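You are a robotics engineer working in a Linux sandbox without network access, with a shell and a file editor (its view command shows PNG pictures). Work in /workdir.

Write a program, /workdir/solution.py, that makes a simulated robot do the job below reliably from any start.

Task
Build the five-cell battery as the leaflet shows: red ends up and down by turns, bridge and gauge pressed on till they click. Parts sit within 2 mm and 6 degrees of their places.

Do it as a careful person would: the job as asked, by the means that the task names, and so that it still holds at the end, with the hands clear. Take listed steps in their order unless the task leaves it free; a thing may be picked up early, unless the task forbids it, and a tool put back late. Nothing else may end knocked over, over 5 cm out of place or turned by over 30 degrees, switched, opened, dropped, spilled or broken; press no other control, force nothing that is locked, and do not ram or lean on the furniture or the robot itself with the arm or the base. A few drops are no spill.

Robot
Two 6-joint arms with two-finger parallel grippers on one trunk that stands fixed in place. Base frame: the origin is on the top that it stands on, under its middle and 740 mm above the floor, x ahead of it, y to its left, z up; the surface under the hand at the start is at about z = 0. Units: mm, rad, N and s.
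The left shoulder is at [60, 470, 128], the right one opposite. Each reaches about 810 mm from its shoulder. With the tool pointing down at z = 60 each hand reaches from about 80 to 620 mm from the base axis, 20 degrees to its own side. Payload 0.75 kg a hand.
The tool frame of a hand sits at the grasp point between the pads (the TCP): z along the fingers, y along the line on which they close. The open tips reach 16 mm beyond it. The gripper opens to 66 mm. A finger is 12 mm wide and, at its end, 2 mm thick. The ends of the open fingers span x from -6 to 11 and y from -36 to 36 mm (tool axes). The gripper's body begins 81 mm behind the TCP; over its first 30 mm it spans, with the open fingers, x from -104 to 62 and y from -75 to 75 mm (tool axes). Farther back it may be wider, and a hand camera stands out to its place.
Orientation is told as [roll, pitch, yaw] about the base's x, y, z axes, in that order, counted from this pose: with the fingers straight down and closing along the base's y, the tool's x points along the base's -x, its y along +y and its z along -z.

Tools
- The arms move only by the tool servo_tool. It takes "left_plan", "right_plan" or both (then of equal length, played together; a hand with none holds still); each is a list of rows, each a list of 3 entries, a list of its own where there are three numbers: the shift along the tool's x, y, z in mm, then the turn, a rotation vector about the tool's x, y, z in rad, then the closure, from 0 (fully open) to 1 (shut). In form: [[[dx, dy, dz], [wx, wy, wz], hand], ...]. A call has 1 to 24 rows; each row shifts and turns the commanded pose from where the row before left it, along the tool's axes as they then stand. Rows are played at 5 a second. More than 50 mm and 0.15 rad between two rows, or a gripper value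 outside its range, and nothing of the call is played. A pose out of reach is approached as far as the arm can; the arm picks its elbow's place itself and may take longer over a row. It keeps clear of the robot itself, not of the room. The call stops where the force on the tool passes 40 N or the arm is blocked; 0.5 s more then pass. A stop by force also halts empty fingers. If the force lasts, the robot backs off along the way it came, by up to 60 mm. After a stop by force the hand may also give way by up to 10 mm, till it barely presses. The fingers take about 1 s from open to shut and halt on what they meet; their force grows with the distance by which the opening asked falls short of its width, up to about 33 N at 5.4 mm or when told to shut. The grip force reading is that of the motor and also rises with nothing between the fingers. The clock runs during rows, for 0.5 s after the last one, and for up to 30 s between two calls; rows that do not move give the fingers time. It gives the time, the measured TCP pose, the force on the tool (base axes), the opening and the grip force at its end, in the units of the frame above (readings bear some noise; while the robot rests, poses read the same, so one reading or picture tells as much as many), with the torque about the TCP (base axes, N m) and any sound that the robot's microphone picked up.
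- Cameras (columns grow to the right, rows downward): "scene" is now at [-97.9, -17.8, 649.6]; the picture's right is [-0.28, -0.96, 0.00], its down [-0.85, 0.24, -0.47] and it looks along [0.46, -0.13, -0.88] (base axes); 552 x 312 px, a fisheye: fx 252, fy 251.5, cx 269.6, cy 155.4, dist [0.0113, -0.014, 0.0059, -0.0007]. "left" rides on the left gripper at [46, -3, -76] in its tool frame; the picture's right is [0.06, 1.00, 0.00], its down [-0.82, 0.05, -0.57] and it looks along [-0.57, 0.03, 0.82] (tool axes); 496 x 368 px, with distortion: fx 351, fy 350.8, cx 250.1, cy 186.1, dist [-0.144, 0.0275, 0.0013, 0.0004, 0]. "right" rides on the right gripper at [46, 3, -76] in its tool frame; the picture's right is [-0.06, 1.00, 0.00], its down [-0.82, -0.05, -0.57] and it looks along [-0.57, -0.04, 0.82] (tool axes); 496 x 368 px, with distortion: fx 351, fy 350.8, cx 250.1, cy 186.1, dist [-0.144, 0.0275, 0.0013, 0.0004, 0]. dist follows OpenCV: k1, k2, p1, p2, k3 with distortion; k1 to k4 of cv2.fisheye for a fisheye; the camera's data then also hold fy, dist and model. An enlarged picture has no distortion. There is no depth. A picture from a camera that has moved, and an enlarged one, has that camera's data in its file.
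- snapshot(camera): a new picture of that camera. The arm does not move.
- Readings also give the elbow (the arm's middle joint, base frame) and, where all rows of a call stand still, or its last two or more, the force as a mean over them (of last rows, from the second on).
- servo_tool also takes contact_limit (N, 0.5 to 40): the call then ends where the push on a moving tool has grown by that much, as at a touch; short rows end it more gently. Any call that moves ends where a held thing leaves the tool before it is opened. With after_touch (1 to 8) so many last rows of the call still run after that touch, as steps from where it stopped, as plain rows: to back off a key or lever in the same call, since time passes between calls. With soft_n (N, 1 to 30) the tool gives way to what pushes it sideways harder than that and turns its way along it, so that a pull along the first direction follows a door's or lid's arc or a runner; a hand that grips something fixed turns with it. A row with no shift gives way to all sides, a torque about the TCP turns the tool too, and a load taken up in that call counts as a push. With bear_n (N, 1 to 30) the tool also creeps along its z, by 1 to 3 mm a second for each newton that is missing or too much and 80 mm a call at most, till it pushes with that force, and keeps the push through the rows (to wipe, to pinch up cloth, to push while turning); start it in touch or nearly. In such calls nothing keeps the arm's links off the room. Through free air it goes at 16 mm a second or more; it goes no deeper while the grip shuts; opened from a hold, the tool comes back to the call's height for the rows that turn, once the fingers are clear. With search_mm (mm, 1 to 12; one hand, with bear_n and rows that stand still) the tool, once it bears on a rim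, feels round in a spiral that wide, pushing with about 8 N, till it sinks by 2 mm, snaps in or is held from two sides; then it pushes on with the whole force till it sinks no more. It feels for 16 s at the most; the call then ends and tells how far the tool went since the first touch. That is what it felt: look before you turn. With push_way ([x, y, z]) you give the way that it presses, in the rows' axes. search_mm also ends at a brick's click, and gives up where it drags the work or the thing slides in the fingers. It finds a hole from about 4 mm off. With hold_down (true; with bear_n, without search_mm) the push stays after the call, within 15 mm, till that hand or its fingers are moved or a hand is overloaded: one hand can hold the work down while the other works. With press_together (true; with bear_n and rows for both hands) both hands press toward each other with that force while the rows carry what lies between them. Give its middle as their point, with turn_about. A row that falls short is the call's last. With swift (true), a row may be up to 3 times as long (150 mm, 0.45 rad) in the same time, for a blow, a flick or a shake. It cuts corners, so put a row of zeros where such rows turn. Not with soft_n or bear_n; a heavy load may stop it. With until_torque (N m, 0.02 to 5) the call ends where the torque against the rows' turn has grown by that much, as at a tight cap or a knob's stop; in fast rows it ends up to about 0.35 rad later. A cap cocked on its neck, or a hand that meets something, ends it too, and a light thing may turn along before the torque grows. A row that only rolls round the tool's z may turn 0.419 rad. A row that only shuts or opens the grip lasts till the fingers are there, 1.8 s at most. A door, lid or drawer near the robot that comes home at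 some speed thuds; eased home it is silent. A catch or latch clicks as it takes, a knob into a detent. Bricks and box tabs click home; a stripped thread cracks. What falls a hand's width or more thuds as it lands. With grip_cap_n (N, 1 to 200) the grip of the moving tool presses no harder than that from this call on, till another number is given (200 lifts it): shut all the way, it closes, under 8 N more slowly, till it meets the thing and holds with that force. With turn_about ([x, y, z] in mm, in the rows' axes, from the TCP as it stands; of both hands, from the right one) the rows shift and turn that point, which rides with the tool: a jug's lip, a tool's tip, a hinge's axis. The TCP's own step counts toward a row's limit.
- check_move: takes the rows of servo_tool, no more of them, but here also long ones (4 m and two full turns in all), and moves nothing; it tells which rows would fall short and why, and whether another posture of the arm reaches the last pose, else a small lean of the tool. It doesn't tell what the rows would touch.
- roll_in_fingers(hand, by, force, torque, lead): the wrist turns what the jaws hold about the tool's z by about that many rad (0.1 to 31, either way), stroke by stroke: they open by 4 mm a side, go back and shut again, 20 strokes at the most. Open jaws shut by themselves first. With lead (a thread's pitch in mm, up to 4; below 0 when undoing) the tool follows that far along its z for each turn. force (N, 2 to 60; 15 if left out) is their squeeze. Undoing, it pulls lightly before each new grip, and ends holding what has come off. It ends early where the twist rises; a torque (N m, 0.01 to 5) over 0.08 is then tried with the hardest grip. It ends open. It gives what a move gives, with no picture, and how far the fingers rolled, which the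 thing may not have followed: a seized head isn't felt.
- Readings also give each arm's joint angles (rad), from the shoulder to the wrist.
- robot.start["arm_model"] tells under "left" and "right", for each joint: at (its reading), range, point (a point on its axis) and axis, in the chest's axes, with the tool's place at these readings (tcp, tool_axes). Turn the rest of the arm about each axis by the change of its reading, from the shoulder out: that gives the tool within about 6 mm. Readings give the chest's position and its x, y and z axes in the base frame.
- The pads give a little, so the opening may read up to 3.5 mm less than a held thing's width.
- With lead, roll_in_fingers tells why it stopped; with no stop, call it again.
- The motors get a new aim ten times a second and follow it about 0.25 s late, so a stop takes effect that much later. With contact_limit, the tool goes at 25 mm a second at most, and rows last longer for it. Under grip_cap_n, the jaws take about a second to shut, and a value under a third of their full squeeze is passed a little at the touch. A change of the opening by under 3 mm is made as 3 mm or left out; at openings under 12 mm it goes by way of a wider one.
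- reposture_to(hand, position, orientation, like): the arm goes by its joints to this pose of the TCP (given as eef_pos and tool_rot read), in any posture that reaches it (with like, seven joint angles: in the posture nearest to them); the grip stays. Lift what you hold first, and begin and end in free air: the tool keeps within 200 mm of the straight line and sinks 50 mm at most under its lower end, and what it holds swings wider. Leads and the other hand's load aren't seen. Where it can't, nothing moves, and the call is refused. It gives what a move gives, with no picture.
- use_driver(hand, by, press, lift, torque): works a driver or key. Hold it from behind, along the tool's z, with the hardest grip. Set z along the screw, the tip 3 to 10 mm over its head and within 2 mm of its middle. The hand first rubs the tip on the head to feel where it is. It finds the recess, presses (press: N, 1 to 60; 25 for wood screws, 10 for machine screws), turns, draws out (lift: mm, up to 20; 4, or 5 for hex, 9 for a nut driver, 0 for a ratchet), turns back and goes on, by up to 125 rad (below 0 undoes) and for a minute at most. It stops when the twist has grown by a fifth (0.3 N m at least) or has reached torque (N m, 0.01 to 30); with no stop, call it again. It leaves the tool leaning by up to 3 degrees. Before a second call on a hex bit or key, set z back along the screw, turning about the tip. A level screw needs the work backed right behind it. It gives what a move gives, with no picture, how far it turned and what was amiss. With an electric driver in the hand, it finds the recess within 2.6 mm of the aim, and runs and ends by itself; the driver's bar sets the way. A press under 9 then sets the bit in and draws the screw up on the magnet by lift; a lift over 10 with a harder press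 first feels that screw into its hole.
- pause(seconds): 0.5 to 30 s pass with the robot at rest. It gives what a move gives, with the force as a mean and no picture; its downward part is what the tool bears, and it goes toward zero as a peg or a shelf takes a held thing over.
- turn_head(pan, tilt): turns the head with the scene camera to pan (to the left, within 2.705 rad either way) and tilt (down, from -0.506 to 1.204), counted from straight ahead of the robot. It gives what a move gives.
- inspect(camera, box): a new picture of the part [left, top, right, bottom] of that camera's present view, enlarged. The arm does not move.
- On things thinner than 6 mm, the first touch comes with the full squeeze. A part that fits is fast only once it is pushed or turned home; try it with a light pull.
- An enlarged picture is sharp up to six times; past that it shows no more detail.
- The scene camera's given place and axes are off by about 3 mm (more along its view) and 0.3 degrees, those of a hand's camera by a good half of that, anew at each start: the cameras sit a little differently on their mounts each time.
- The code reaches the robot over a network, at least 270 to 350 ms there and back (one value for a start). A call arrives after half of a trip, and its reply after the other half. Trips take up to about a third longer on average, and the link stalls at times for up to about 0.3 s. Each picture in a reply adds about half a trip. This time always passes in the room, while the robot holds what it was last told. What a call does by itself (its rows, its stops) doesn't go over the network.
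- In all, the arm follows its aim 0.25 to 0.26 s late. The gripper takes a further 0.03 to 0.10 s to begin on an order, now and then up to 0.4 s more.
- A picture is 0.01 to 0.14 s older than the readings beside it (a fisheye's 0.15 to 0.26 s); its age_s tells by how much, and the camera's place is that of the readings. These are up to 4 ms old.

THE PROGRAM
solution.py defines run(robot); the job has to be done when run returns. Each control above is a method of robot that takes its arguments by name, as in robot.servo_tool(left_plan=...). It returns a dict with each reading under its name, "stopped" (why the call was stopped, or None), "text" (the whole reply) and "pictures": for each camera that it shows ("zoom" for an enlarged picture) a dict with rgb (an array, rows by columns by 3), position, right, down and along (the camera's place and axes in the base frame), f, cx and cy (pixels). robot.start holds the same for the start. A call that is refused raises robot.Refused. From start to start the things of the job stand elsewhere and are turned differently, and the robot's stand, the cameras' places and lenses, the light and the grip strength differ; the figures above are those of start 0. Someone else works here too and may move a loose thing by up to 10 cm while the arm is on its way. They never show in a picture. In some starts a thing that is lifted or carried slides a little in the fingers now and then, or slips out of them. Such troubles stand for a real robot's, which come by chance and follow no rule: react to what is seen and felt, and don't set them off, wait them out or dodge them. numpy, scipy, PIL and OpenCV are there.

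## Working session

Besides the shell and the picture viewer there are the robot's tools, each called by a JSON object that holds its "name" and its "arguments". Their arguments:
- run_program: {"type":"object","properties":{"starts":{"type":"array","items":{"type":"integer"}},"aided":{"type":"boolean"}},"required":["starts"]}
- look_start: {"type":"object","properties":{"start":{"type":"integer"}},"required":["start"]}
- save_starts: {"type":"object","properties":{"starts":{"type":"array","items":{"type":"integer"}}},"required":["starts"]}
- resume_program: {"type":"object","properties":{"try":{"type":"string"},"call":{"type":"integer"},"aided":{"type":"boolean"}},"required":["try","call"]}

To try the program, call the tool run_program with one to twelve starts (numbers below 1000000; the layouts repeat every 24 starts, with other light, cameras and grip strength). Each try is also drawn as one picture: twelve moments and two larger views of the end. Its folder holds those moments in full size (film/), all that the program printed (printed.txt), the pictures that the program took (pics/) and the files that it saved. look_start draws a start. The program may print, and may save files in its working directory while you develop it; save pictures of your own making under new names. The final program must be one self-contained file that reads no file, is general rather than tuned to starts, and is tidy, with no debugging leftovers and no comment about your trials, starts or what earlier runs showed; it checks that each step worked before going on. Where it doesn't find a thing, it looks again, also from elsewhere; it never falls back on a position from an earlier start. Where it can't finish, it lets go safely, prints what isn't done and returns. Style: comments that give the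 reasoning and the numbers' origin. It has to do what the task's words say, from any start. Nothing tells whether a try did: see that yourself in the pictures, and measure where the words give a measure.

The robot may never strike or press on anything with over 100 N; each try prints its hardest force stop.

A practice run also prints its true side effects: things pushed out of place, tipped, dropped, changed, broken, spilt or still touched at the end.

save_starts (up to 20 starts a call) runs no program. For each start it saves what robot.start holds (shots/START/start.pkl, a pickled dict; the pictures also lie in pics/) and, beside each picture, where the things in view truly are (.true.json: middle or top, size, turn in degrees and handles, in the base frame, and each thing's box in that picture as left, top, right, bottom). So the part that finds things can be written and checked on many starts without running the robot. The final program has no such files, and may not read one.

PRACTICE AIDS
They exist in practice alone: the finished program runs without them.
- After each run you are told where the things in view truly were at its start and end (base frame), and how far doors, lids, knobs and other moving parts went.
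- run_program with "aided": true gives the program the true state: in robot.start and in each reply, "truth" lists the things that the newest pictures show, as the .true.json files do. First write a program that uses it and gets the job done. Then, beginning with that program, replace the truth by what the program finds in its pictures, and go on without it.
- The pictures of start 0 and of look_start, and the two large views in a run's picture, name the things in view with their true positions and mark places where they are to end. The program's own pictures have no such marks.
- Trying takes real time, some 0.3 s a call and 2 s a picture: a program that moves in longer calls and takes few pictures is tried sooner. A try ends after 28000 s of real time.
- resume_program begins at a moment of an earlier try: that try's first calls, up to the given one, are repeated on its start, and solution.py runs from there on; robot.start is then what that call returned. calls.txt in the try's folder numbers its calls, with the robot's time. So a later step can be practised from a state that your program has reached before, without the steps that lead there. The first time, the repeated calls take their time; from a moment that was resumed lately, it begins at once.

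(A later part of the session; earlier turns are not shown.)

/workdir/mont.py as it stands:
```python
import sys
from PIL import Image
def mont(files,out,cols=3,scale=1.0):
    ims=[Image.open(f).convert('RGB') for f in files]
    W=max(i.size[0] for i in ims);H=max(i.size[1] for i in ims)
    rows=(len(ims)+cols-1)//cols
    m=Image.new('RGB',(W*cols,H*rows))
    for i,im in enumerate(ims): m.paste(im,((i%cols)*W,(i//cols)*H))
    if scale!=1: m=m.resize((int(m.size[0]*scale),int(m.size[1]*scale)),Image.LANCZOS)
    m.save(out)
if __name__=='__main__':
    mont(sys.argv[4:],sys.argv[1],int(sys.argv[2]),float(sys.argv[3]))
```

View /workdir/tmp/a.png

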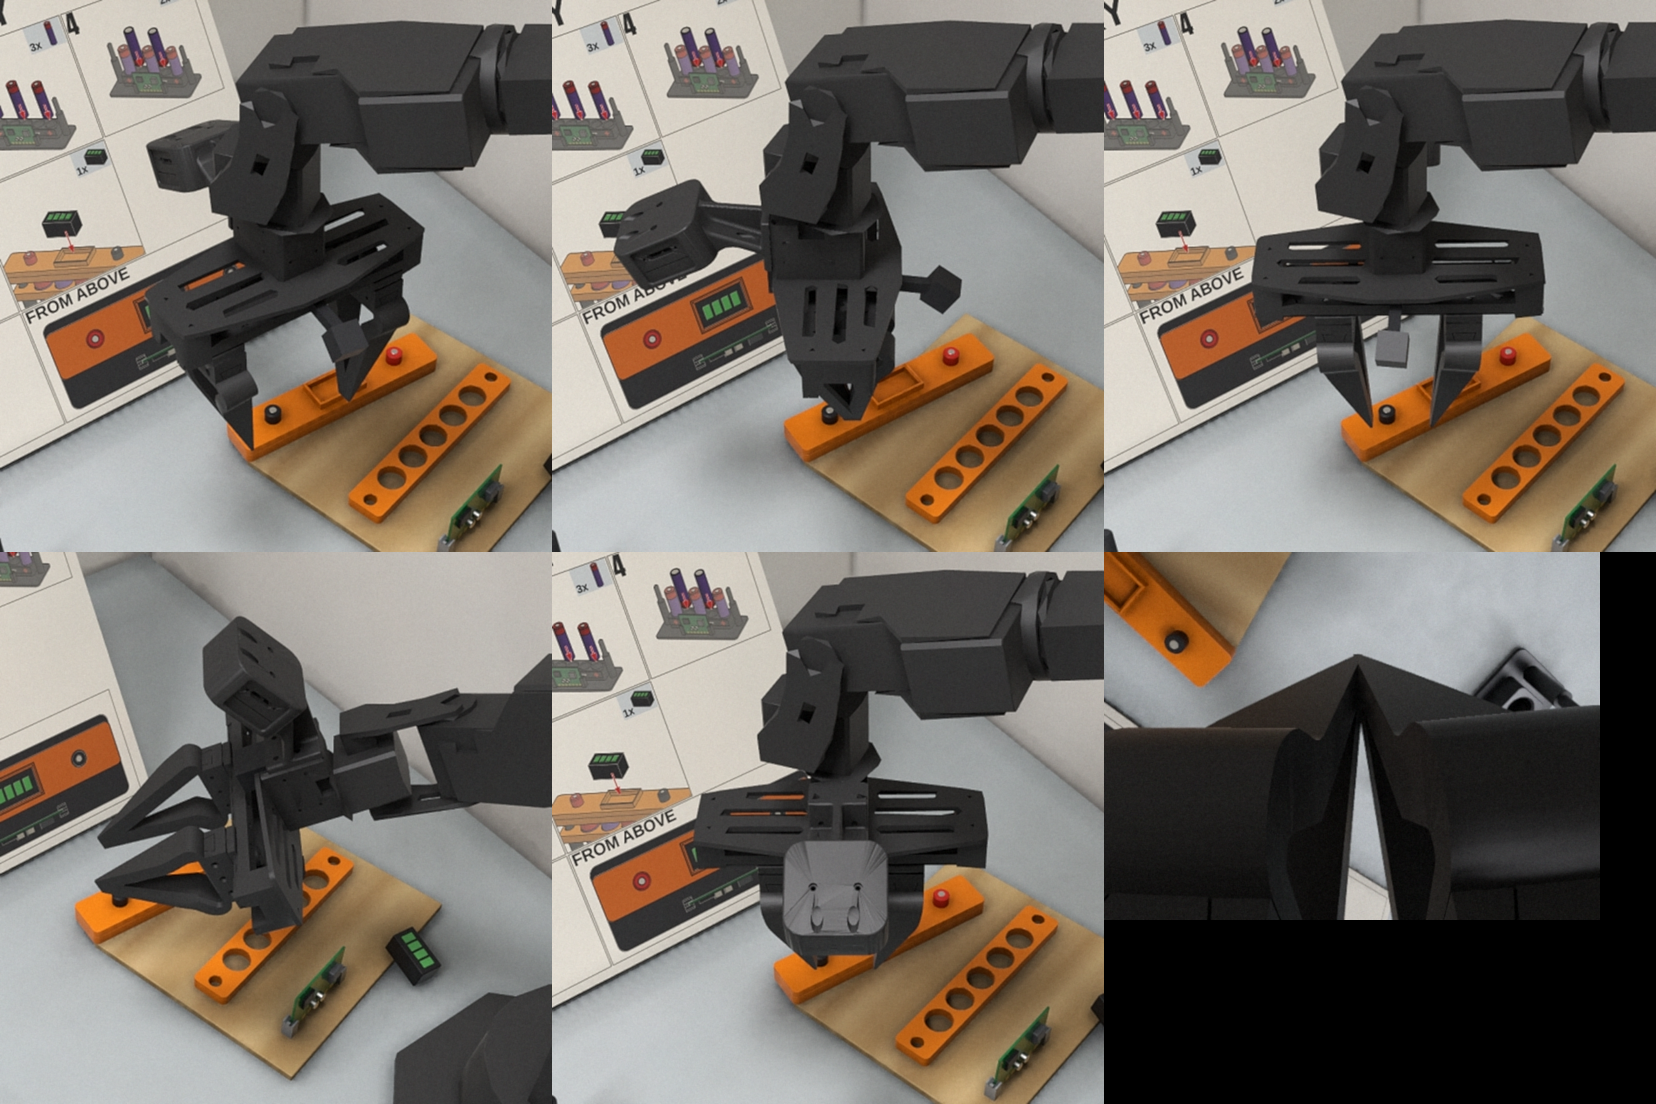

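```bash
cd /workdir; cat > dev/kin0.py <<'E'
import numpy as np
from scipy.spatial.transform import Rotation as Rot
def Rz(a): c,s=np.cos(a),np.sin(a); return np.array([[c,-s,0],[s,c,0],[0,0,1.]])
def Ry(a): c,s=np.cos(a),np.sin(a); return np.array([[c,0,s],[0,1,0],[-s,0,c]])
def fk(q,sh=np.array([60,-470,128.]),U=(60,300),F=300,W=199.8):
    A=Rz(q[0])@Ry(q[1]); e=sh+A@np.array([U[0],0,U[1]])
    B=A@Ry(q[2]); w=e+B[:,2]*F
    R=B@Rz(q[3])@Ry(q[4])@Rz(q[5])
    return w+R[:,2]*W,R,e
E
python3 - <<'E'
import pickle,numpy as np,sys
sys.path.insert(0,'/workdir/dev')
from kin0 import *
np.set_printoptions(precision=2,suppress=True,linewidth=200)
for s in range(24):
    d=pickle.load(open(f'/workdir/shots/{s}/start.pkl','rb'))
    m=d['arm_model']['right']
    q=np.delete(m['at'],2)
    p,R,e=fk(q)
    pc=d['pictures']
    Rt=Rot.from_euler('xyz',d['right_tool_rot']).as_matrix()@np.diag([-1,1,-1])
    c=pc['right']; Rc=np.array([c['right'],c['down'],c['along']]).T
    print(s,d['chest position'],d['right_eef_pos'],p-d['right_eef_pos'],d['left_eef_pos'],d['head pan, tilt'],pc['scene']['position'],pc['scene']['f'],c['f'],c['cx'],c['cy'],Rt.T@(c['position']-d['right_eef_pos']),(Rt.T@Rc)[:,2])
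E
```

```text
0 [0.1, 0.0, 128.0] [355.5, -419.6, 248.2] [0.41 0.04 0.02] [396.5, 470.3, 243.7] [-0.281, 1.077] [-97.9 -17.8 649.6] 252.0 351.0 250.1 186.1 [ 46.87   2.73 -76.18] [-0.57 -0.03  0.82]
1 [0.1, -0.0, 128.0] [303.1, -324.3, 315.9] [0.43 0.1  0.08] [395.5, 471.0, 204.4] [-0.079, 0.846] [-81.9  -6.2 666.2] 252.0 351.0 250.1 186.1 [ 45.93   3.17 -76.2 ] [-0.57 -0.03  0.82]
2 [-0.0, -0.1, 128.0] [355.2, -467.9, 304.3] [ 0.26 -0.2   0.14] [395.6, 470.6, 204.8] [-0.675, 0.88] [-100.2  -47.9  663.6] 252.0 351.0 250.1 186.1 [ 46.38   3.14 -76.29] [-0.57 -0.03  0.82]
3 [-0.1, -0.1, 128.1] [346.8, -377.1, 248.2] [ 0.2   0.22 -0.05] [290.3, -3.4, 219.4] [-0.223, 0.635] [-74.9 -19.4 683.7] 252.0 351.0 250.1 186.1 [ 47.28   3.01 -76.19] [-0.57 -0.03  0.82]
4 [-0.1, -0.1, 127.9] [327.1, -440.1, 317.4] [ 0.21 -0.21 -0.17] [395.7, 469.9, 204.8] [-0.897, 0.808] [-109.9  -62.8  669.2] 252.0 351.0 250.1 186.1 [ 46.68   2.04 -75.98] [-0.57 -0.03  0.82]
5 [0.0, 0.0, 128.0] [364.6, -313.6, 277.6] [ 0.1  -0.03 -0.13] [289.9, -5.8, 219.2] [-0.136, 0.812] [-80.7 -10.9 668.9] 252.0 351.0 250.1 186.1 [ 46.33   3.04 -76.  ] [-0.57 -0.03  0.82]
6 [0.0, 0.0, 127.7] [332.9, -370.8, 316.7] [ 0.14 -0.14  0.01] [395.5, 470.9, 204.1] [-0.428, 1.194] [-108.7  -23.5  642.5] 252.0 351.0 250.1 186.1 [ 46.28   2.   -76.18] [-0.57 -0.03  0.82]
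7 [0.0, 0.1, 128.0] [303.8, -287.4, 340.6] [0.06 0.25 0.01] [290.0, -6.1, 219.0] [-0.885, 0.705] [-106.3  -65.6  677.7] 252.0 351.0 250.1 186.1 [ 46.02   3.23 -76.09] [-0.57 -0.03  0.82]
8 [-0.1, -0.1, 128.0] [301.6, -348.5, 332.8] [0.07 0.25 0.11] [395.3, 469.9, 204.5] [-0.745, 1.058] [-111.5  -44.8  650.9] 252.0 351.0 250.1 186.1 [ 46.04   2.77 -76.29] [-0.57 -0.03  0.82]
9 [-0.1, 0.0, 128.0] [292.0, -300.4, 350.4] [ 0.12  0.16 -0.13] [395.5, 469.7, 203.8] [-0.372, 0.744] [-82.5 -30.1 674.5] 252.0 351.0 250.1 186.1 [ 46.93   3.17 -76.1 ] [-0.57 -0.03  0.82]
10 [0.0, 0.1, 128.2] [286.8, -362.0, 299.0] [ 0.2  -0.1   0.09] [397.0, 469.9, 296.1] [-0.791, 1.173] [-119.2  -41.2  643.7] 252.0 351.0 250.1 186.1 [ 46.78   2.12 -76.28] [-0.57 -0.03  0.82]
11 [0.0, 0.1, 128.1] [418.4, -409.3, 268.8] [ 0.23  0.19 -0.05] [396.6, 470.4, 263.2] [-0.475, 1.18] [-109.   -26.2  643.2] 252.0 351.0 250.1 186.1 [ 46.26   3.49 -76.36] [-0.57 -0.04  0.82]
12 [-0.1, 0.0, 128.2] [348.3, -353.1, 263.0] [0.46 0.3  0.11] [396.5, 469.5, 258.5] [-0.949, 1.201] [-127.5  -45.4  642.2] 252.0 351.0 250.1 186.1 [ 46.13   3.29 -76.19] [-0.57 -0.04  0.82]
13 [0.2, -0.1, 128.1] [373.1, -409.8, 252.1] [ 0.4   0.12 -0.03] [290.3, 6.7, 218.5] [-0.401, 1.201] [-108.6  -21.9  642.2] 252.0 351.0 250.1 186.1 [ 45.83   3.12 -76.19] [-0.57 -0.03  0.82]
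14 [0.1, 0.1, 127.9] [340.8, -395.1, 251.5] [ 0.34 -0.05  0.21] [396.5, 470.6, 246.9] [-0.873, 1.117] [-120.2  -47.5  647. ] 252.0 351.0 250.1 186.1 [ 46.98   2.69 -76.38] [-0.58 -0.03  0.82]
15 [0.1, -0.2, 128.1] [374.7, -411.2, 260.4] [ 0.61  0.26 -0.14] [396.5, 469.6, 255.4] [-0.449, 0.766] [-86.  -35.6 672.5] 252.0 351.0 250.1 186.1 [ 45.98   3.39 -75.99] [-0.57 -0.03  0.82]
16 [-0.2, 0.0, 128.1] [300.0, -409.5, 349.7] [0.12 0.17 0.13] [395.7, 470.7, 205.1] [-0.374, 1.159] [-105.1  -21.5  644.5] 252.0 351.0 250.1 186.1 [ 47.03   2.79 -75.98] [-0.57 -0.03  0.82]
17 [-0.1, 0.1, 128.0] [283.3, -382.8, 322.7] [ 0.19  0.07 -0.01] [395.6, 469.8, 204.8] [-0.445, 1.005] [-97.4 -29.9 654.4] 252.0 351.0 250.1 186.1 [ 46.43   3.39 -76.08] [-0.57 -0.04  0.82]
18 [-0.0, 0.0, 127.9] [354.5, -438.2, 282.0] [ 0.09 -0.11 -0.2 ] [396.2, 469.9, 278.4] [-0.218, 1.201] [-105.4  -12.1  642.2] 252.0 351.0 250.1 186.1 [ 46.04   2.39 -76.1 ] [-0.57 -0.03  0.82]
19 [0.0, 0.1, 128.0] [292.3, -299.2, 348.3] [ 0.18  0.17 -0.16] [290.3, 9.7, 218.5] [-0.284, 1.105] [-99.8 -17.6 647.8] 252.0 351.0 250.1 186.1 [ 46.48   2.86 -76.  ] [-0.57 -0.03  0.82]
20 [-0.0, 0.0, 128.1] [331.2, -307.4, 282.6] [ 0.34  0.11 -0.05] [290.1, 3.0, 218.3] [-0.154, 1.096] [-97.3  -9.7 648.4] 252.0 351.0 250.1 186.1 [ 45.63   2.39 -76.18] [-0.57 -0.03  0.82]
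21 [0.2, -0.1, 128.0] [348.9, -459.0, 299.0] [ 0.28 -0.03 -0.03] [289.8, 15.0, 217.0] [-0.44, 1.166] [-107.   -25.   644.2] 252.0 351.0 250.1 186.1 [ 45.63   2.46 -76.19] [-0.57 -0.03  0.82]
22 [0.0, 0.0, 127.9] [349.1, -443.2, 313.0] [ 0.11 -0.26  0.15] [395.4, 470.0, 204.6] [-0.941, 1.201] [-127.   -45.2  642.2] 252.0 351.0 250.1 186.1 [ 46.71   2.55 -76.43] [-0.57 -0.03  0.82]
23 [-0.1, 0.0, 128.0] [348.1, -441.6, 274.2] [ 0.19  0.14 -0.07] [289.8, 9.2, 218.5] [-0.398, 0.742] [-83.3 -32.2 674.6] 252.0 351.0 250.1 186.1 [ 46.83   2.79 -76.17] [-0.58 -0.03  0.82]
```

```bash
cd /workdir; cat > dev/explib.py <<'E'
import numpy as np, pickle, cv2, time
from scipy.spatial.transform import Rotation as Rot
np.set_printoptions(precision=2,suppress=True,linewidth=160)
R0=np.diag([-1.,1,-1])
LOG=[]
SH=np.array([60,-470,128.]);UP=np.hypot(60,300);UA=np.arctan2(60,300);FO=300.;WR=199.8
LO=np.array([-3.054,-1.815,0.035,-3.054,-1.832,-3.054]);HI=np.array([3.054,1.221,3.106,3.054,2.199,3.054])
def Rz(a): c,s=np.cos(a),np.sin(a); return np.array([[c,-s,0],[s,c,0],[0,0,1.]])
def Ry(a): c,s=np.cos(a),np.sin(a); return np.array([[c,0,s],[0,1,0],[-s,0,c]])
def fk(q):
    A=Rz(q[0])@Ry(q[1]); e=SH+A@np.array([60,0,300.])
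    B=A@Ry(q[2]); w=e+B[:,2]*FO
    R=B@Rz(q[3])@Ry(q[4])@Rz(q[5])
    return w+R[:,2]*WR,R
def ik(p,R):
    w=p-R[:,2]*WR-SH; r=np.hypot(w[0],w[1]); d=np.linalg.norm(w)
    c=(d*d-UP*UP-FO*FO)/(2*UP*FO)
    if abs(c)>1: return None
    b=np.arccos(c); a=np.arctan2(r,w[2])-np.arctan2(FO*np.sin(b),UP+FO*c)
    q1=np.arctan2(w[1],w[0]); q2=a-UA; q3=b+UA
    M=(Rz(q1)@Ry(q2+q3)).T@R
    return np.array([q1,q2,q3,np.arctan2(M[1,2],M[0,2]),np.arccos(np.clip(M[2,2],-1,1)),np.arctan2(M[2,1],-M[2,0])])
def pose(r,h='right'):
    return np.array(r[h+'_eef_pos']), Rot.from_euler('xyz',r[h+'_tool_rot']).as_matrix()@R0
def ori(yaw=0,pitch=0,roll=0):
    return Rot.from_euler('xyz',np.radians([roll,pitch,yaw])).as_matrix()@R0
def proj(p,P):
    d=np.array(P,float)-p['position']
    x,y,z=d@p['right'],d@p['down'],d@p['along']
    k=p['dist']
    if p['model']=='fisheye':
        rr=np.hypot(x,y); th=np.arctan2(rr,z)
        td=th*(1+k[0]*th**2+k[1]*th**4+k[2]*th**6+k[3]*th**8)
        return p['cx']+p['f']*td*x/rr, p['cy']+p['fy']*td*y/rr
    x/=z;y/=z;r2=x*x+y*y;s=1+k[0]*r2+k[1]*r2*r2
    return p['cx']+p['f']*x*s, p['cy']+p['fy']*y*s
def rec(tag,r,**k):
    LOG.append(dict(tag=tag,r=r,wall=time.time(),**k)); return r
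def dump():
    pickle.dump(LOG,open('log.pkl','wb'))
class Arm:
    def __init__(s,robot):
        s.robot=robot; s.r=robot.start; s.cmd=ik(*pose(s.r)); s.g=0
    def q(s): return ik(*pose(s.r))
    def play(s,qs,g=None,tag='play',**k):
        if g is not None: s.g=g
        for i in range(0,len(qs),24):
            rows=[];p,R=fk(s.cmd)
            for q in qs[i:i+24]:
                p1,R1=fk(q)
                rows.append([[float(v) for v in R.T@(p1-p)],[float(v) for v in Rot.from_matrix(R.T@R1).as_rotvec()],s.g]); p,R=p1,R1; s.cmd=np.array(q)
            s.r=rec(tag,s.robot.servo_tool(right_plan=rows,**k),cmd=s.cmd.copy(),qs=np.array(qs[i:i+24]))
            if s.r['stopped']: print('STOP',s.r['stopped'])
    def goq(s,q,g=None,hold=0,step=35,astep=0.13):
        n=1
        while True:
            qs=[s.cmd+(q-s.cmd)*(i+1)/n for i in range(n)]
            ps=[fk(a) for a in [s.cmd]+qs]
            if all(np.linalg.norm(a[0]-b[0])<step and Rot.from_matrix(a[1].T@b[1]).magnitude()<astep for a,b in zip(ps,ps[1:])): break
            n+=1
        s.play(qs+[q]*hold,g)
    def go(s,p,R,g=None,hold=2):
        q=ik(np.array(p,float),R)
        if q is None or (q<LO).any() or (q>HI).any(): print('unreachable',p); return False
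        s.goq(q,g,hold); return True
CAM=np.array([46,3,-76.])
def view(P,yaw,pitch,d,off=20):
    R=ori(yaw,pitch); ray=np.array([-np.sin(np.radians(off)),0,np.cos(np.radians(off))])
    return np.array(P)-R@(CAM+ray*d),R
E
cat dev/explib.py > solution.py; cat >> solution.py <<'E'
def run(robot):
    a=Arm(robot)
    rec('start',robot.start)
    robot.turn_head(pan=-0.5,tilt=1.0)
    sc=rec('scene',robot.snapshot(camera='scene'))['pictures']['scene']
    for P,w in (([273,-145,39],70),([295,-432,10],80),([290,10,30],70),([220,-411,25],42),([212,-490,13],42)):
        u,v=proj(sc,P); rec('sz',robot.inspect(camera='scene',box=[int(u-w/2),int(v-w/2),int(u+w/2),int(v+w/2)]))
    H=[273,-145,25]
    def shot(tag,w=250,v0=0):
        rec(tag,robot.inspect(camera='right',box=[250-w//2,v0,250+w//2,v0+w]),cmd=a.cmd.copy())
        rec(tag+'_r',robot.pause(seconds=0.5),cmd=a.cmd.copy())
    for yaw,pitch,d in [(-76,0,250),(-31,0,250),(14,0,250),(59,0,250),(104,0,250),(149,0,250),(194,0,250),(194,0,190),(104,0,190),(104,-30,220),(59,-45,220),(14,-30,220),(14,0,190),(-76,0,190),(-76,-25,220),(14,20,250),(104,20,250)]:
        if a.go(*view(H,yaw,pitch,d,26)): shot('holder')
    rec('full',robot.snapshot(camera='right'))
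    for P,tag,views in (([290,-433,12],'spacer',[(15,0,220),(105,0,200),(-75,0,200)]),([361,-400,20],'bridge',[(88,0,200),(0,0,220),(-92,0,200),(88,-30,200)]),([220,-411,25],'card',[(15,0,150),(105,0,150),(-75,0,150),(160,0,150)]),([212,-490,13],'gauge',[(0,0,150),(90,0,150)]),([290,10,30],'rack',[(60,-15,220),(0,0,200)]),([157,-45,9],'cell',[(9,0,130),(99,0,130)])):
        for yaw,pitch,d in views:
            p,R=view(P,yaw,pitch,d,26)
            a.go(fk(a.cmd)[0]*[1,1,0]+[0,0,150],fk(a.cmd)[1],hold=0)
            a.go([p[0],p[1],150],R,hold=0)
            if a.go(p,R): shot(tag)
    a.go(fk(a.cmd)[0]*[1,1,0]+[0,0,150],fk(a.cmd)[1],hold=0)
    a.go([120,-150,150],ori(60))
    for g in (0,0.5,0.72,0.97):
        a.play([a.cmd]*6,g)
        rec('fingers',robot.snapshot(camera='right'),g=g)
    dump()
E
```

```text
(no output)
```

{"name": "run_program", "arguments": {"starts": [0]}}

```text
start 0: the program ran to its end; ended at 257 s after 158 calls; force stops 0; side effects: none; picture: runs/005_start0/film.png
truly, at the start (base frame, mm): cell holder middle [273.0, -145.0, 39.0], turned -166.0 degrees; green protection card middle [220.0, -411.0, 25.0], turned -75.0 degrees; purple lithium cell middle [262.0, 10.0, 39.0], turned -90.0 degrees; purple lithium cell middle [262.0, 60.0, 39.0], turned -90.0 degrees; purple lithium cell middle [318.0, -15.0, 39.0], turned -90.0 degrees; purple lithium cell middle [318.0, 35.0, 39.0], turned -90.0 degrees; purple lithium cell middle [157.0, -45.0, 9.0], turned -171.0 degrees; orange cell spacer middle [290.0, -433.0, 11.0], turned -75.0 degrees; orange contact bridge middle [361.0, -400.0, 18.0], turned 88.0 degrees; charge gauge module middle [212.0, -490.0, 13.0], turned -4.0 degrees; pack parts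 board middle [295.0, -432.0, 10.0], turned -75.0 degrees; blue workshop t-shirt middle [328.0, 307.0, 44.0], its own corners (two of the hem, then the upper outer ends) [[422.0, 316.0, 4.0], [318.0, 288.0, 2.0], [409.0, 436.0, 12.0], [397.0, 248.0, 1.0]], the middle of its top edge [218.0, 340.0, 4.0], 12% lying open; battery leaflet middle [542.0, -226.0, 133.0], turned -89.0 degrees; lamp test box middle [485.0, 735.0, 48.0], turned -90.0 degrees; yellow test lead middle [305.0, 739.0, 3.0]; blue test lead middle [230.0, 739.0, 3.0]
truly, at the end (base frame, mm): cell holder middle [202.0, -190.0, 39.0], turned -176.0 degrees; green protection card middle [220.0, -411.0, 25.0], turned -75.0 degrees; purple lithium cell middle [262.0, 10.0, 39.0], turned -90.0 degrees; purple lithium cell middle [262.0, 60.0, 39.0], turned -90.0 degrees; purple lithium cell middle [318.0, -15.0, 39.0], turned -90.0 degrees; purple lithium cell middle [318.0, 35.0, 39.0], turned -90.0 degrees; purple lithium cell middle [157.0, -45.0, 9.0], turned -171.0 degrees; orange cell spacer middle [290.0, -433.0, 11.0], turned -75.0 degrees; charge gauge module middle [212.0, -490.0, 13.0], turned -4.0 degrees; blue workshop t-shirt middle [328.0, 307.0, 44.0], its own corners (two of the hem, then the upper outer ends) [[422.0, 316.0, 4.0], [318.0, 288.0, 2.0], [409.0, 436.0, 12.0], [397.0, 248.0, 1.0]], the middle of its top edge [218.0, 340.0, 4.0], 12% lying open; cell rack board middle [290.0, 10.0, 11.0], turned -90.0 degrees; lamp test box middle [485.0, 735.0, 48.0], turned -90.0 degrees; pack parts board middle [295.0, -432.0, 10.0], turned -75.0 degrees; yellow test lead middle [305.0, 739.0, 3.0]; blue test lead middle [230.0, 739.0, 3.0]; battery leaflet middle [542.0, -226.0, 133.0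], turned -89.0 degrees
```

```bash
cd /workdir; cat runs/005_start0/printed.txt; p=runs/005_start0/pics; ls $p/*zoom.png | wc -l; python3 mont.py tmp/a.png 6 0.56 $(ls $p/*zoom.png | tail -n +6 | head -18);  python3 - <<'E'
import pickle,numpy as np
L=pickle.load(open('/workdir/runs/005_start0/log.pkl','rb'))
for a,b in list(zip(L,L[1:]))[:24]: print(b['tag'],round(b['wall']-a['wall'],2),b['r'].get('time'),[ (k,v['rgb'].shape,v['f'],v['cx'],v['cy']) for k,v in b['r']['pictures'].items()], list(b['r'].keys())[:5])
E
```

```text
39
scene 1.39 None [('scene', (312, 552, 3), 252.0, 269.6, 155.4)] ['stopped', 'text', 'taken', 'pictures']
sz 0.91 None [('zoom', (552, 552, 3), 1925.9, 501.2, 239.1)] ['stopped', 'text', '7.64 times; it has an f, cx and cy of its own', 'pictures']
sz 0.85 None [('zoom', (552, 552, 3), 1615.1, -47.6, 485.6)] ['stopped', 'text', '6.41 times; it has an f, cx and cy of its own', 'pictures']
sz 0.83 None [('zoom', (552, 552, 3), 1735.5, 855.1, 96.9)] ['stopped', 'text', '6.89 times; it has an f, cx and cy of its own', 'pictures']
sz 0.76 None [('zoom', (552, 552, 3), 2059.2, -198.1, 406.9)] ['stopped', 'text', '8.17 times; it has an f, cx and cy of its own', 'pictures']
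sz 0.81 None [('zoom', (552, 552, 3), 2059.2, -376.5, 453.1)] ['stopped', 'text', '8.17 times; it has an f, cx and cy of its own', 'pictures']
play 2.08 8.3 [] ['stopped', 'text', 'time', 'left_eef_pos', 'left_tool_rot']
holder 0.9 None [('zoom', (369, 496, 3), 489.7, 248.2, 277.5)] ['stopped', 'text', '1.40 times; it has an f, cx and cy of its own', 'pictures']
holder_r 0.71 10.2 [] ['stopped', 'text', 'time', 'left_eef_pos', 'left_tool_rot']
play 1.37 12.9 [] ['stopped', 'text', 'time', 'left_eef_pos', 'left_tool_rot']
holder 0.66 None [('zoom', (369, 496, 3), 489.7, 248.2, 277.5)] ['stopped', 'text', '1.40 times; it has an f, cx and cy of its own', 'pictures']
holder_r 0.92 14.8 [] ['stopped', 'text', 'time', 'left_eef_pos', 'left_tool_rot']
play 1.52 17.4 [] ['stopped', 'text', 'time', 'left_eef_pos', 'left_tool_rot']
holder 0.58 None [('zoom', (369, 496, 3), 489.7, 248.2, 277.5)] ['stopped', 'text', '1.40 times; it has an f, cx and cy of its own', 'pictures']
holder_r 0.72 19.2 [] ['stopped', 'text', 'time', 'left_eef_pos', 'left_tool_rot']
play 1.22 21.9 [] ['stopped', 'text', 'time', 'left_eef_pos', 'left_tool_rot']
holder 0.91 None [('zoom', (369, 496, 3), 489.7, 248.2, 277.5)] ['stopped', 'text', '1.40 times; it has an f, cx and cy of its own', 'pictures']
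holder_r 0.77 23.7 [] ['stopped', 'text', 'time', 'left_eef_pos', 'left_tool_rot']
play 1.41 26.4 [] ['stopped', 'text', 'time', 'left_eef_pos', 'left_tool_rot']
holder 0.67 None [('zoom', (369, 496, 3), 489.7, 248.2, 277.5)] ['stopped', 'text', '1.40 times; it has an f, cx and cy of its own', 'pictures']
holder_r 0.98 28.3 [] ['stopped', 'text', 'time', 'left_eef_pos', 'left_tool_rot']
play 1.48 30.9 [] ['stopped', 'text', 'time', 'left_eef_pos', 'left_tool_rot']
holder 0.61 None [('zoom', (369, 496, 3), 489.7, 248.2, 277.5)] ['stopped', 'text', '1.40 times; it has an f, cx and cy of its own', 'pictures']
holder_r 0.93 32.8 [] ['stopped', 'text', 'time', 'left_eef_pos', 'left_tool_rot']
```

View /workdir/tmp/a.png

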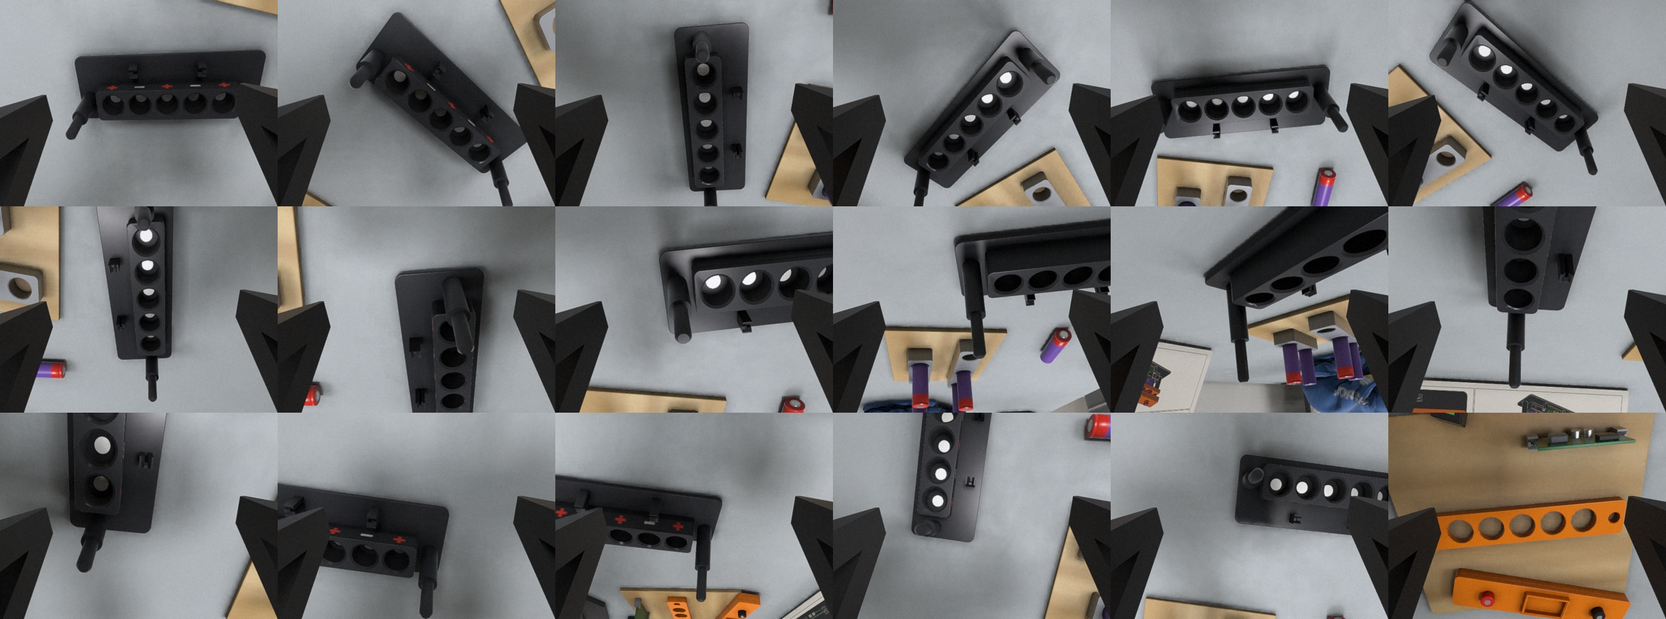

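```bash
cd /workdir; p=runs/005_start0/pics; python3 mont.py tmp/a.png 4 0.85 $(ls $p/*zoom.png | tail -n 16);  python3 mont.py tmp/b.png 4 0.85 $(ls $p/*right.png | tail -n 4)
```

```text
(no output)
```

View /workdir/tmp/a.png

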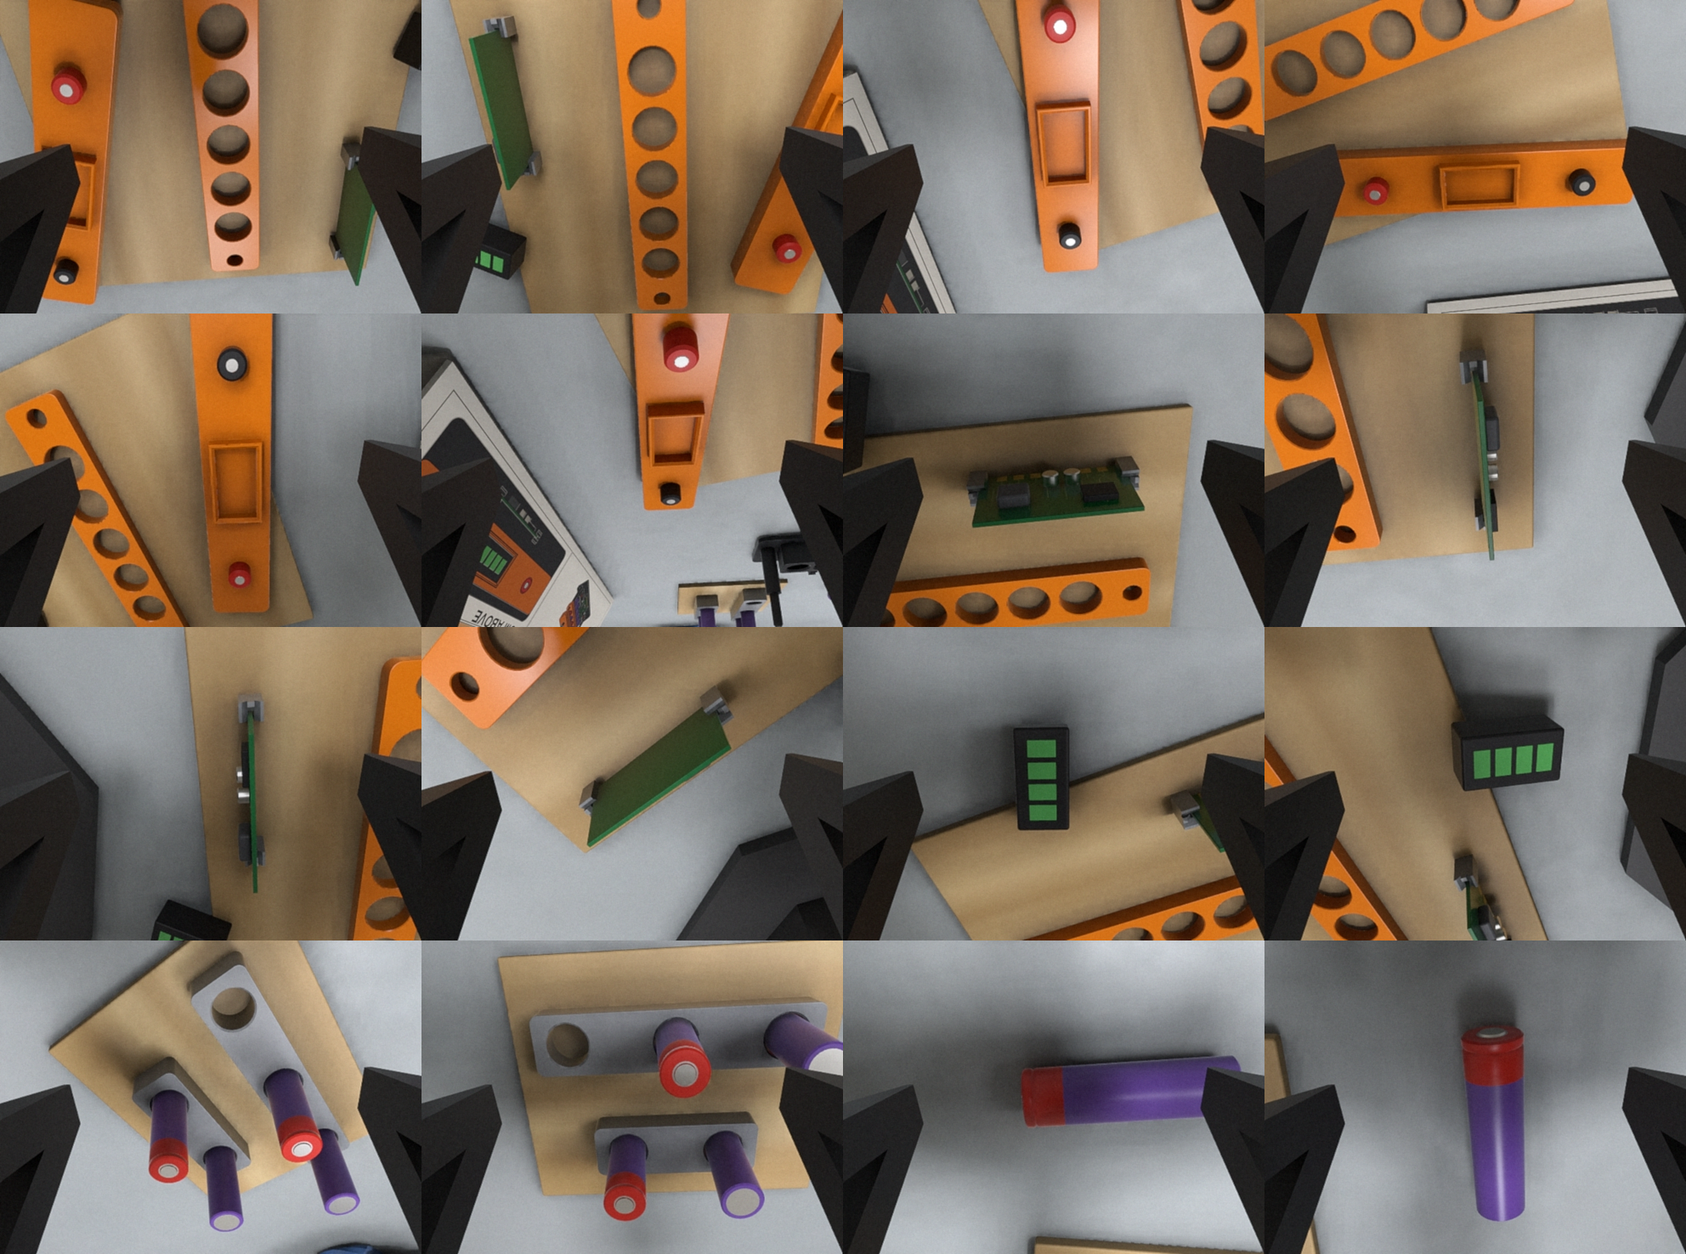

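View /workdir/tmp/b.png

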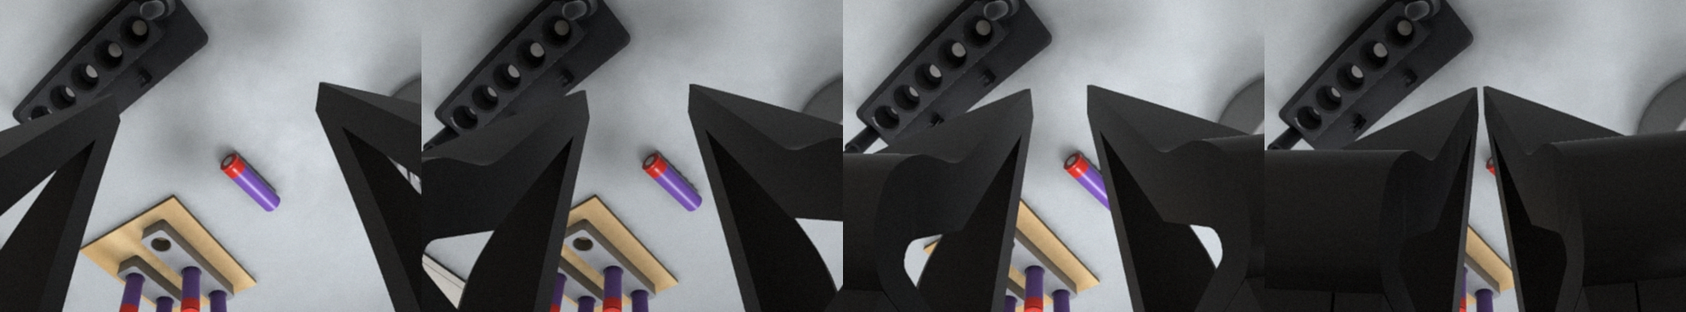

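```bash
cd /workdir; cat > solution.py <<'E'
E
cat dev/explib.py > solution.py; cat >> solution.py <<'E'
def run(robot):
    a=Arm(robot)
    rec('start',robot.start)
    def shot(tag,P,w):
        p,R=pose(a.r)
        rec(tag,robot.inspect(camera='right',box=[250-w//2,max(0,int(130-w*0.37)),250+w//2,max(0,int(130-w*0.37))+int(w*0.74)]),cmd=a.cmd.copy(),read=a.r)
    robot.turn_head(pan=-0.5,tilt=1.0)
    sc=rec('scene',robot.snapshot(camera='scene'))['pictures']['scene']
    def sz(P,w):
        u,v=proj(sc,P); rec('sz',robot.inspect(camera='scene',box=[int(u-w/2),int(v-w/2),int(u+w/2),int(v+w/2)]))
    H=[282,-190,25]
    sz(H,60)
    for yaw,pitch,d,w in [(0,0,240,300),(0,-30,240,300),(45,-20,240,300),(90,0,240,300),(135,0,240,300),(180,0,240,300),(-45,0,240,300),(-90,0,240,300),(0,25,260,300),(90,25,260,300),(0,-30,230,170),(90,20,250,140),(0,20,250,170)]:
        if a.go(*view(H,yaw,pitch,d,25),hold=3): shot('holder',H,w)
    sz(H,60)
    dump()
E
```

```text
(no output)
```

{"name": "run_program", "arguments": {"starts": [9]}}

```text
start 9: the program ran to its end; ended at 59 s after 31 calls; force stops 0; side effects: none; picture: runs/006_start9/film.png
truly, at the start (base frame, mm): cell holder middle [282.0, -190.0, 39.0], turned -91.0 degrees; green protection card middle [223.0, -351.0, 25.0], turned -88.0 degrees; purple lithium cell middle [258.0, 10.0, 39.0], turned -92.0 degrees; purple lithium cell middle [259.0, 60.0, 39.0], turned -92.0 degrees; purple lithium cell middle [313.0, -17.0, 39.0], turned -92.0 degrees; purple lithium cell middle [315.0, 33.0, 39.0], turned -92.0 degrees; purple lithium cell middle [256.0, -40.0, 39.0], turned -92.0 degrees; orange cell spacer middle [287.0, -389.0, 11.0], turned -88.0 degrees; orange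 contact bridge middle [350.0, -386.0, 18.0], turned -88.0 degrees; charge gauge module middle [225.0, -508.0, 9.0], turned -167.0 degrees; blue workshop t-shirt middle [328.0, 307.0, 44.0], its own corners (two of the hem, then the upper outer ends) [[422.0, 316.0, 4.0], [318.0, 288.0, 2.0], [409.0, 436.0, 12.0], [397.0, 248.0, 1.0]], the middle of its top edge [218.0, 340.0, 4.0], 12% lying open; lamp test box middle [485.0, 735.0, 48.0], turned -90.0 degrees; yellow test lead middle [305.0, 739.0, 3.0]; pack parts board middle [292.0, -388.0, 10.0], turned -88.0 degrees; battery leaflet middle [545.0, -284.0, 133.0], turned -101.0 degrees; blue test lead middle [230.0, 739.0, 3.0]
truly, at the end (base frame, mm): cell holder middle [282.0, -190.0, 39.0], turned -91.0 degrees; green protection card middle [223.0, -351.0, 25.0], turned -88.0 degrees; purple lithium cell middle [258.0, 10.0, 39.0], turned -92.0 degrees; purple lithium cell middle [259.0, 60.0, 39.0], turned -92.0 degrees; purple lithium cell middle [313.0, -17.0, 39.0], turned -92.0 degrees; purple lithium cell middle [315.0, 33.0, 39.0], turned -92.0 degrees; purple lithium cell middle [256.0, -40.0, 39.0], turned -92.0 degrees; orange cell spacer middle [287.0, -389.0, 11.0], turned -88.0 degrees; orange contact bridge middle [350.0, -386.0, 18.0], turned -88.0 degrees; charge gauge module middle [225.0, -508.0, 9.0], turned -167.0 degrees; blue workshop t-shirt middle [328.0, 307.0, 44.0], its own corners (two of the hem, then the upper outer ends) [[422.0, 316.0, 4.0], [318.0, 288.0, 2.0], [409.0, 436.0, 12.0], [397.0, 248.0, 1.0]], the middle of its top edge [218.0, 340.0, 4.0], 12% lying open; cell rack board middle [286.0, 9.0, 11.0], turned -92.0 degrees; pack parts board middle [292.0, -388.0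, 10.0], turned -88.0 degrees; battery leaflet middle [545.0, -284.0, 133.0], turned -101.0 degrees; lamp test box middle [485.0, 735.0, 48.0], turned -90.0 degrees; yellow test lead middle [305.0, 739.0, 3.0]
```

```bash
cd /workdir; python3 - <<'E'
import glob,cv2,numpy as np
fs=sorted(glob.glob('runs/006_start9/pics/*zoom.png'))
ims=[cv2.imread(f) for f in fs]
sel=[ims[i] for i in (2,4,9,11,12,13)]
g=lambda im:(255*(im/255.)**0.55).astype(np.uint8)
cv2.imwrite('tmp/a.png',np.vstack([np.hstack([g(i) for i in sel[:3]]),np.hstack([g(i) for i in sel[3:]])]))
E
```

```text
(no output)
```

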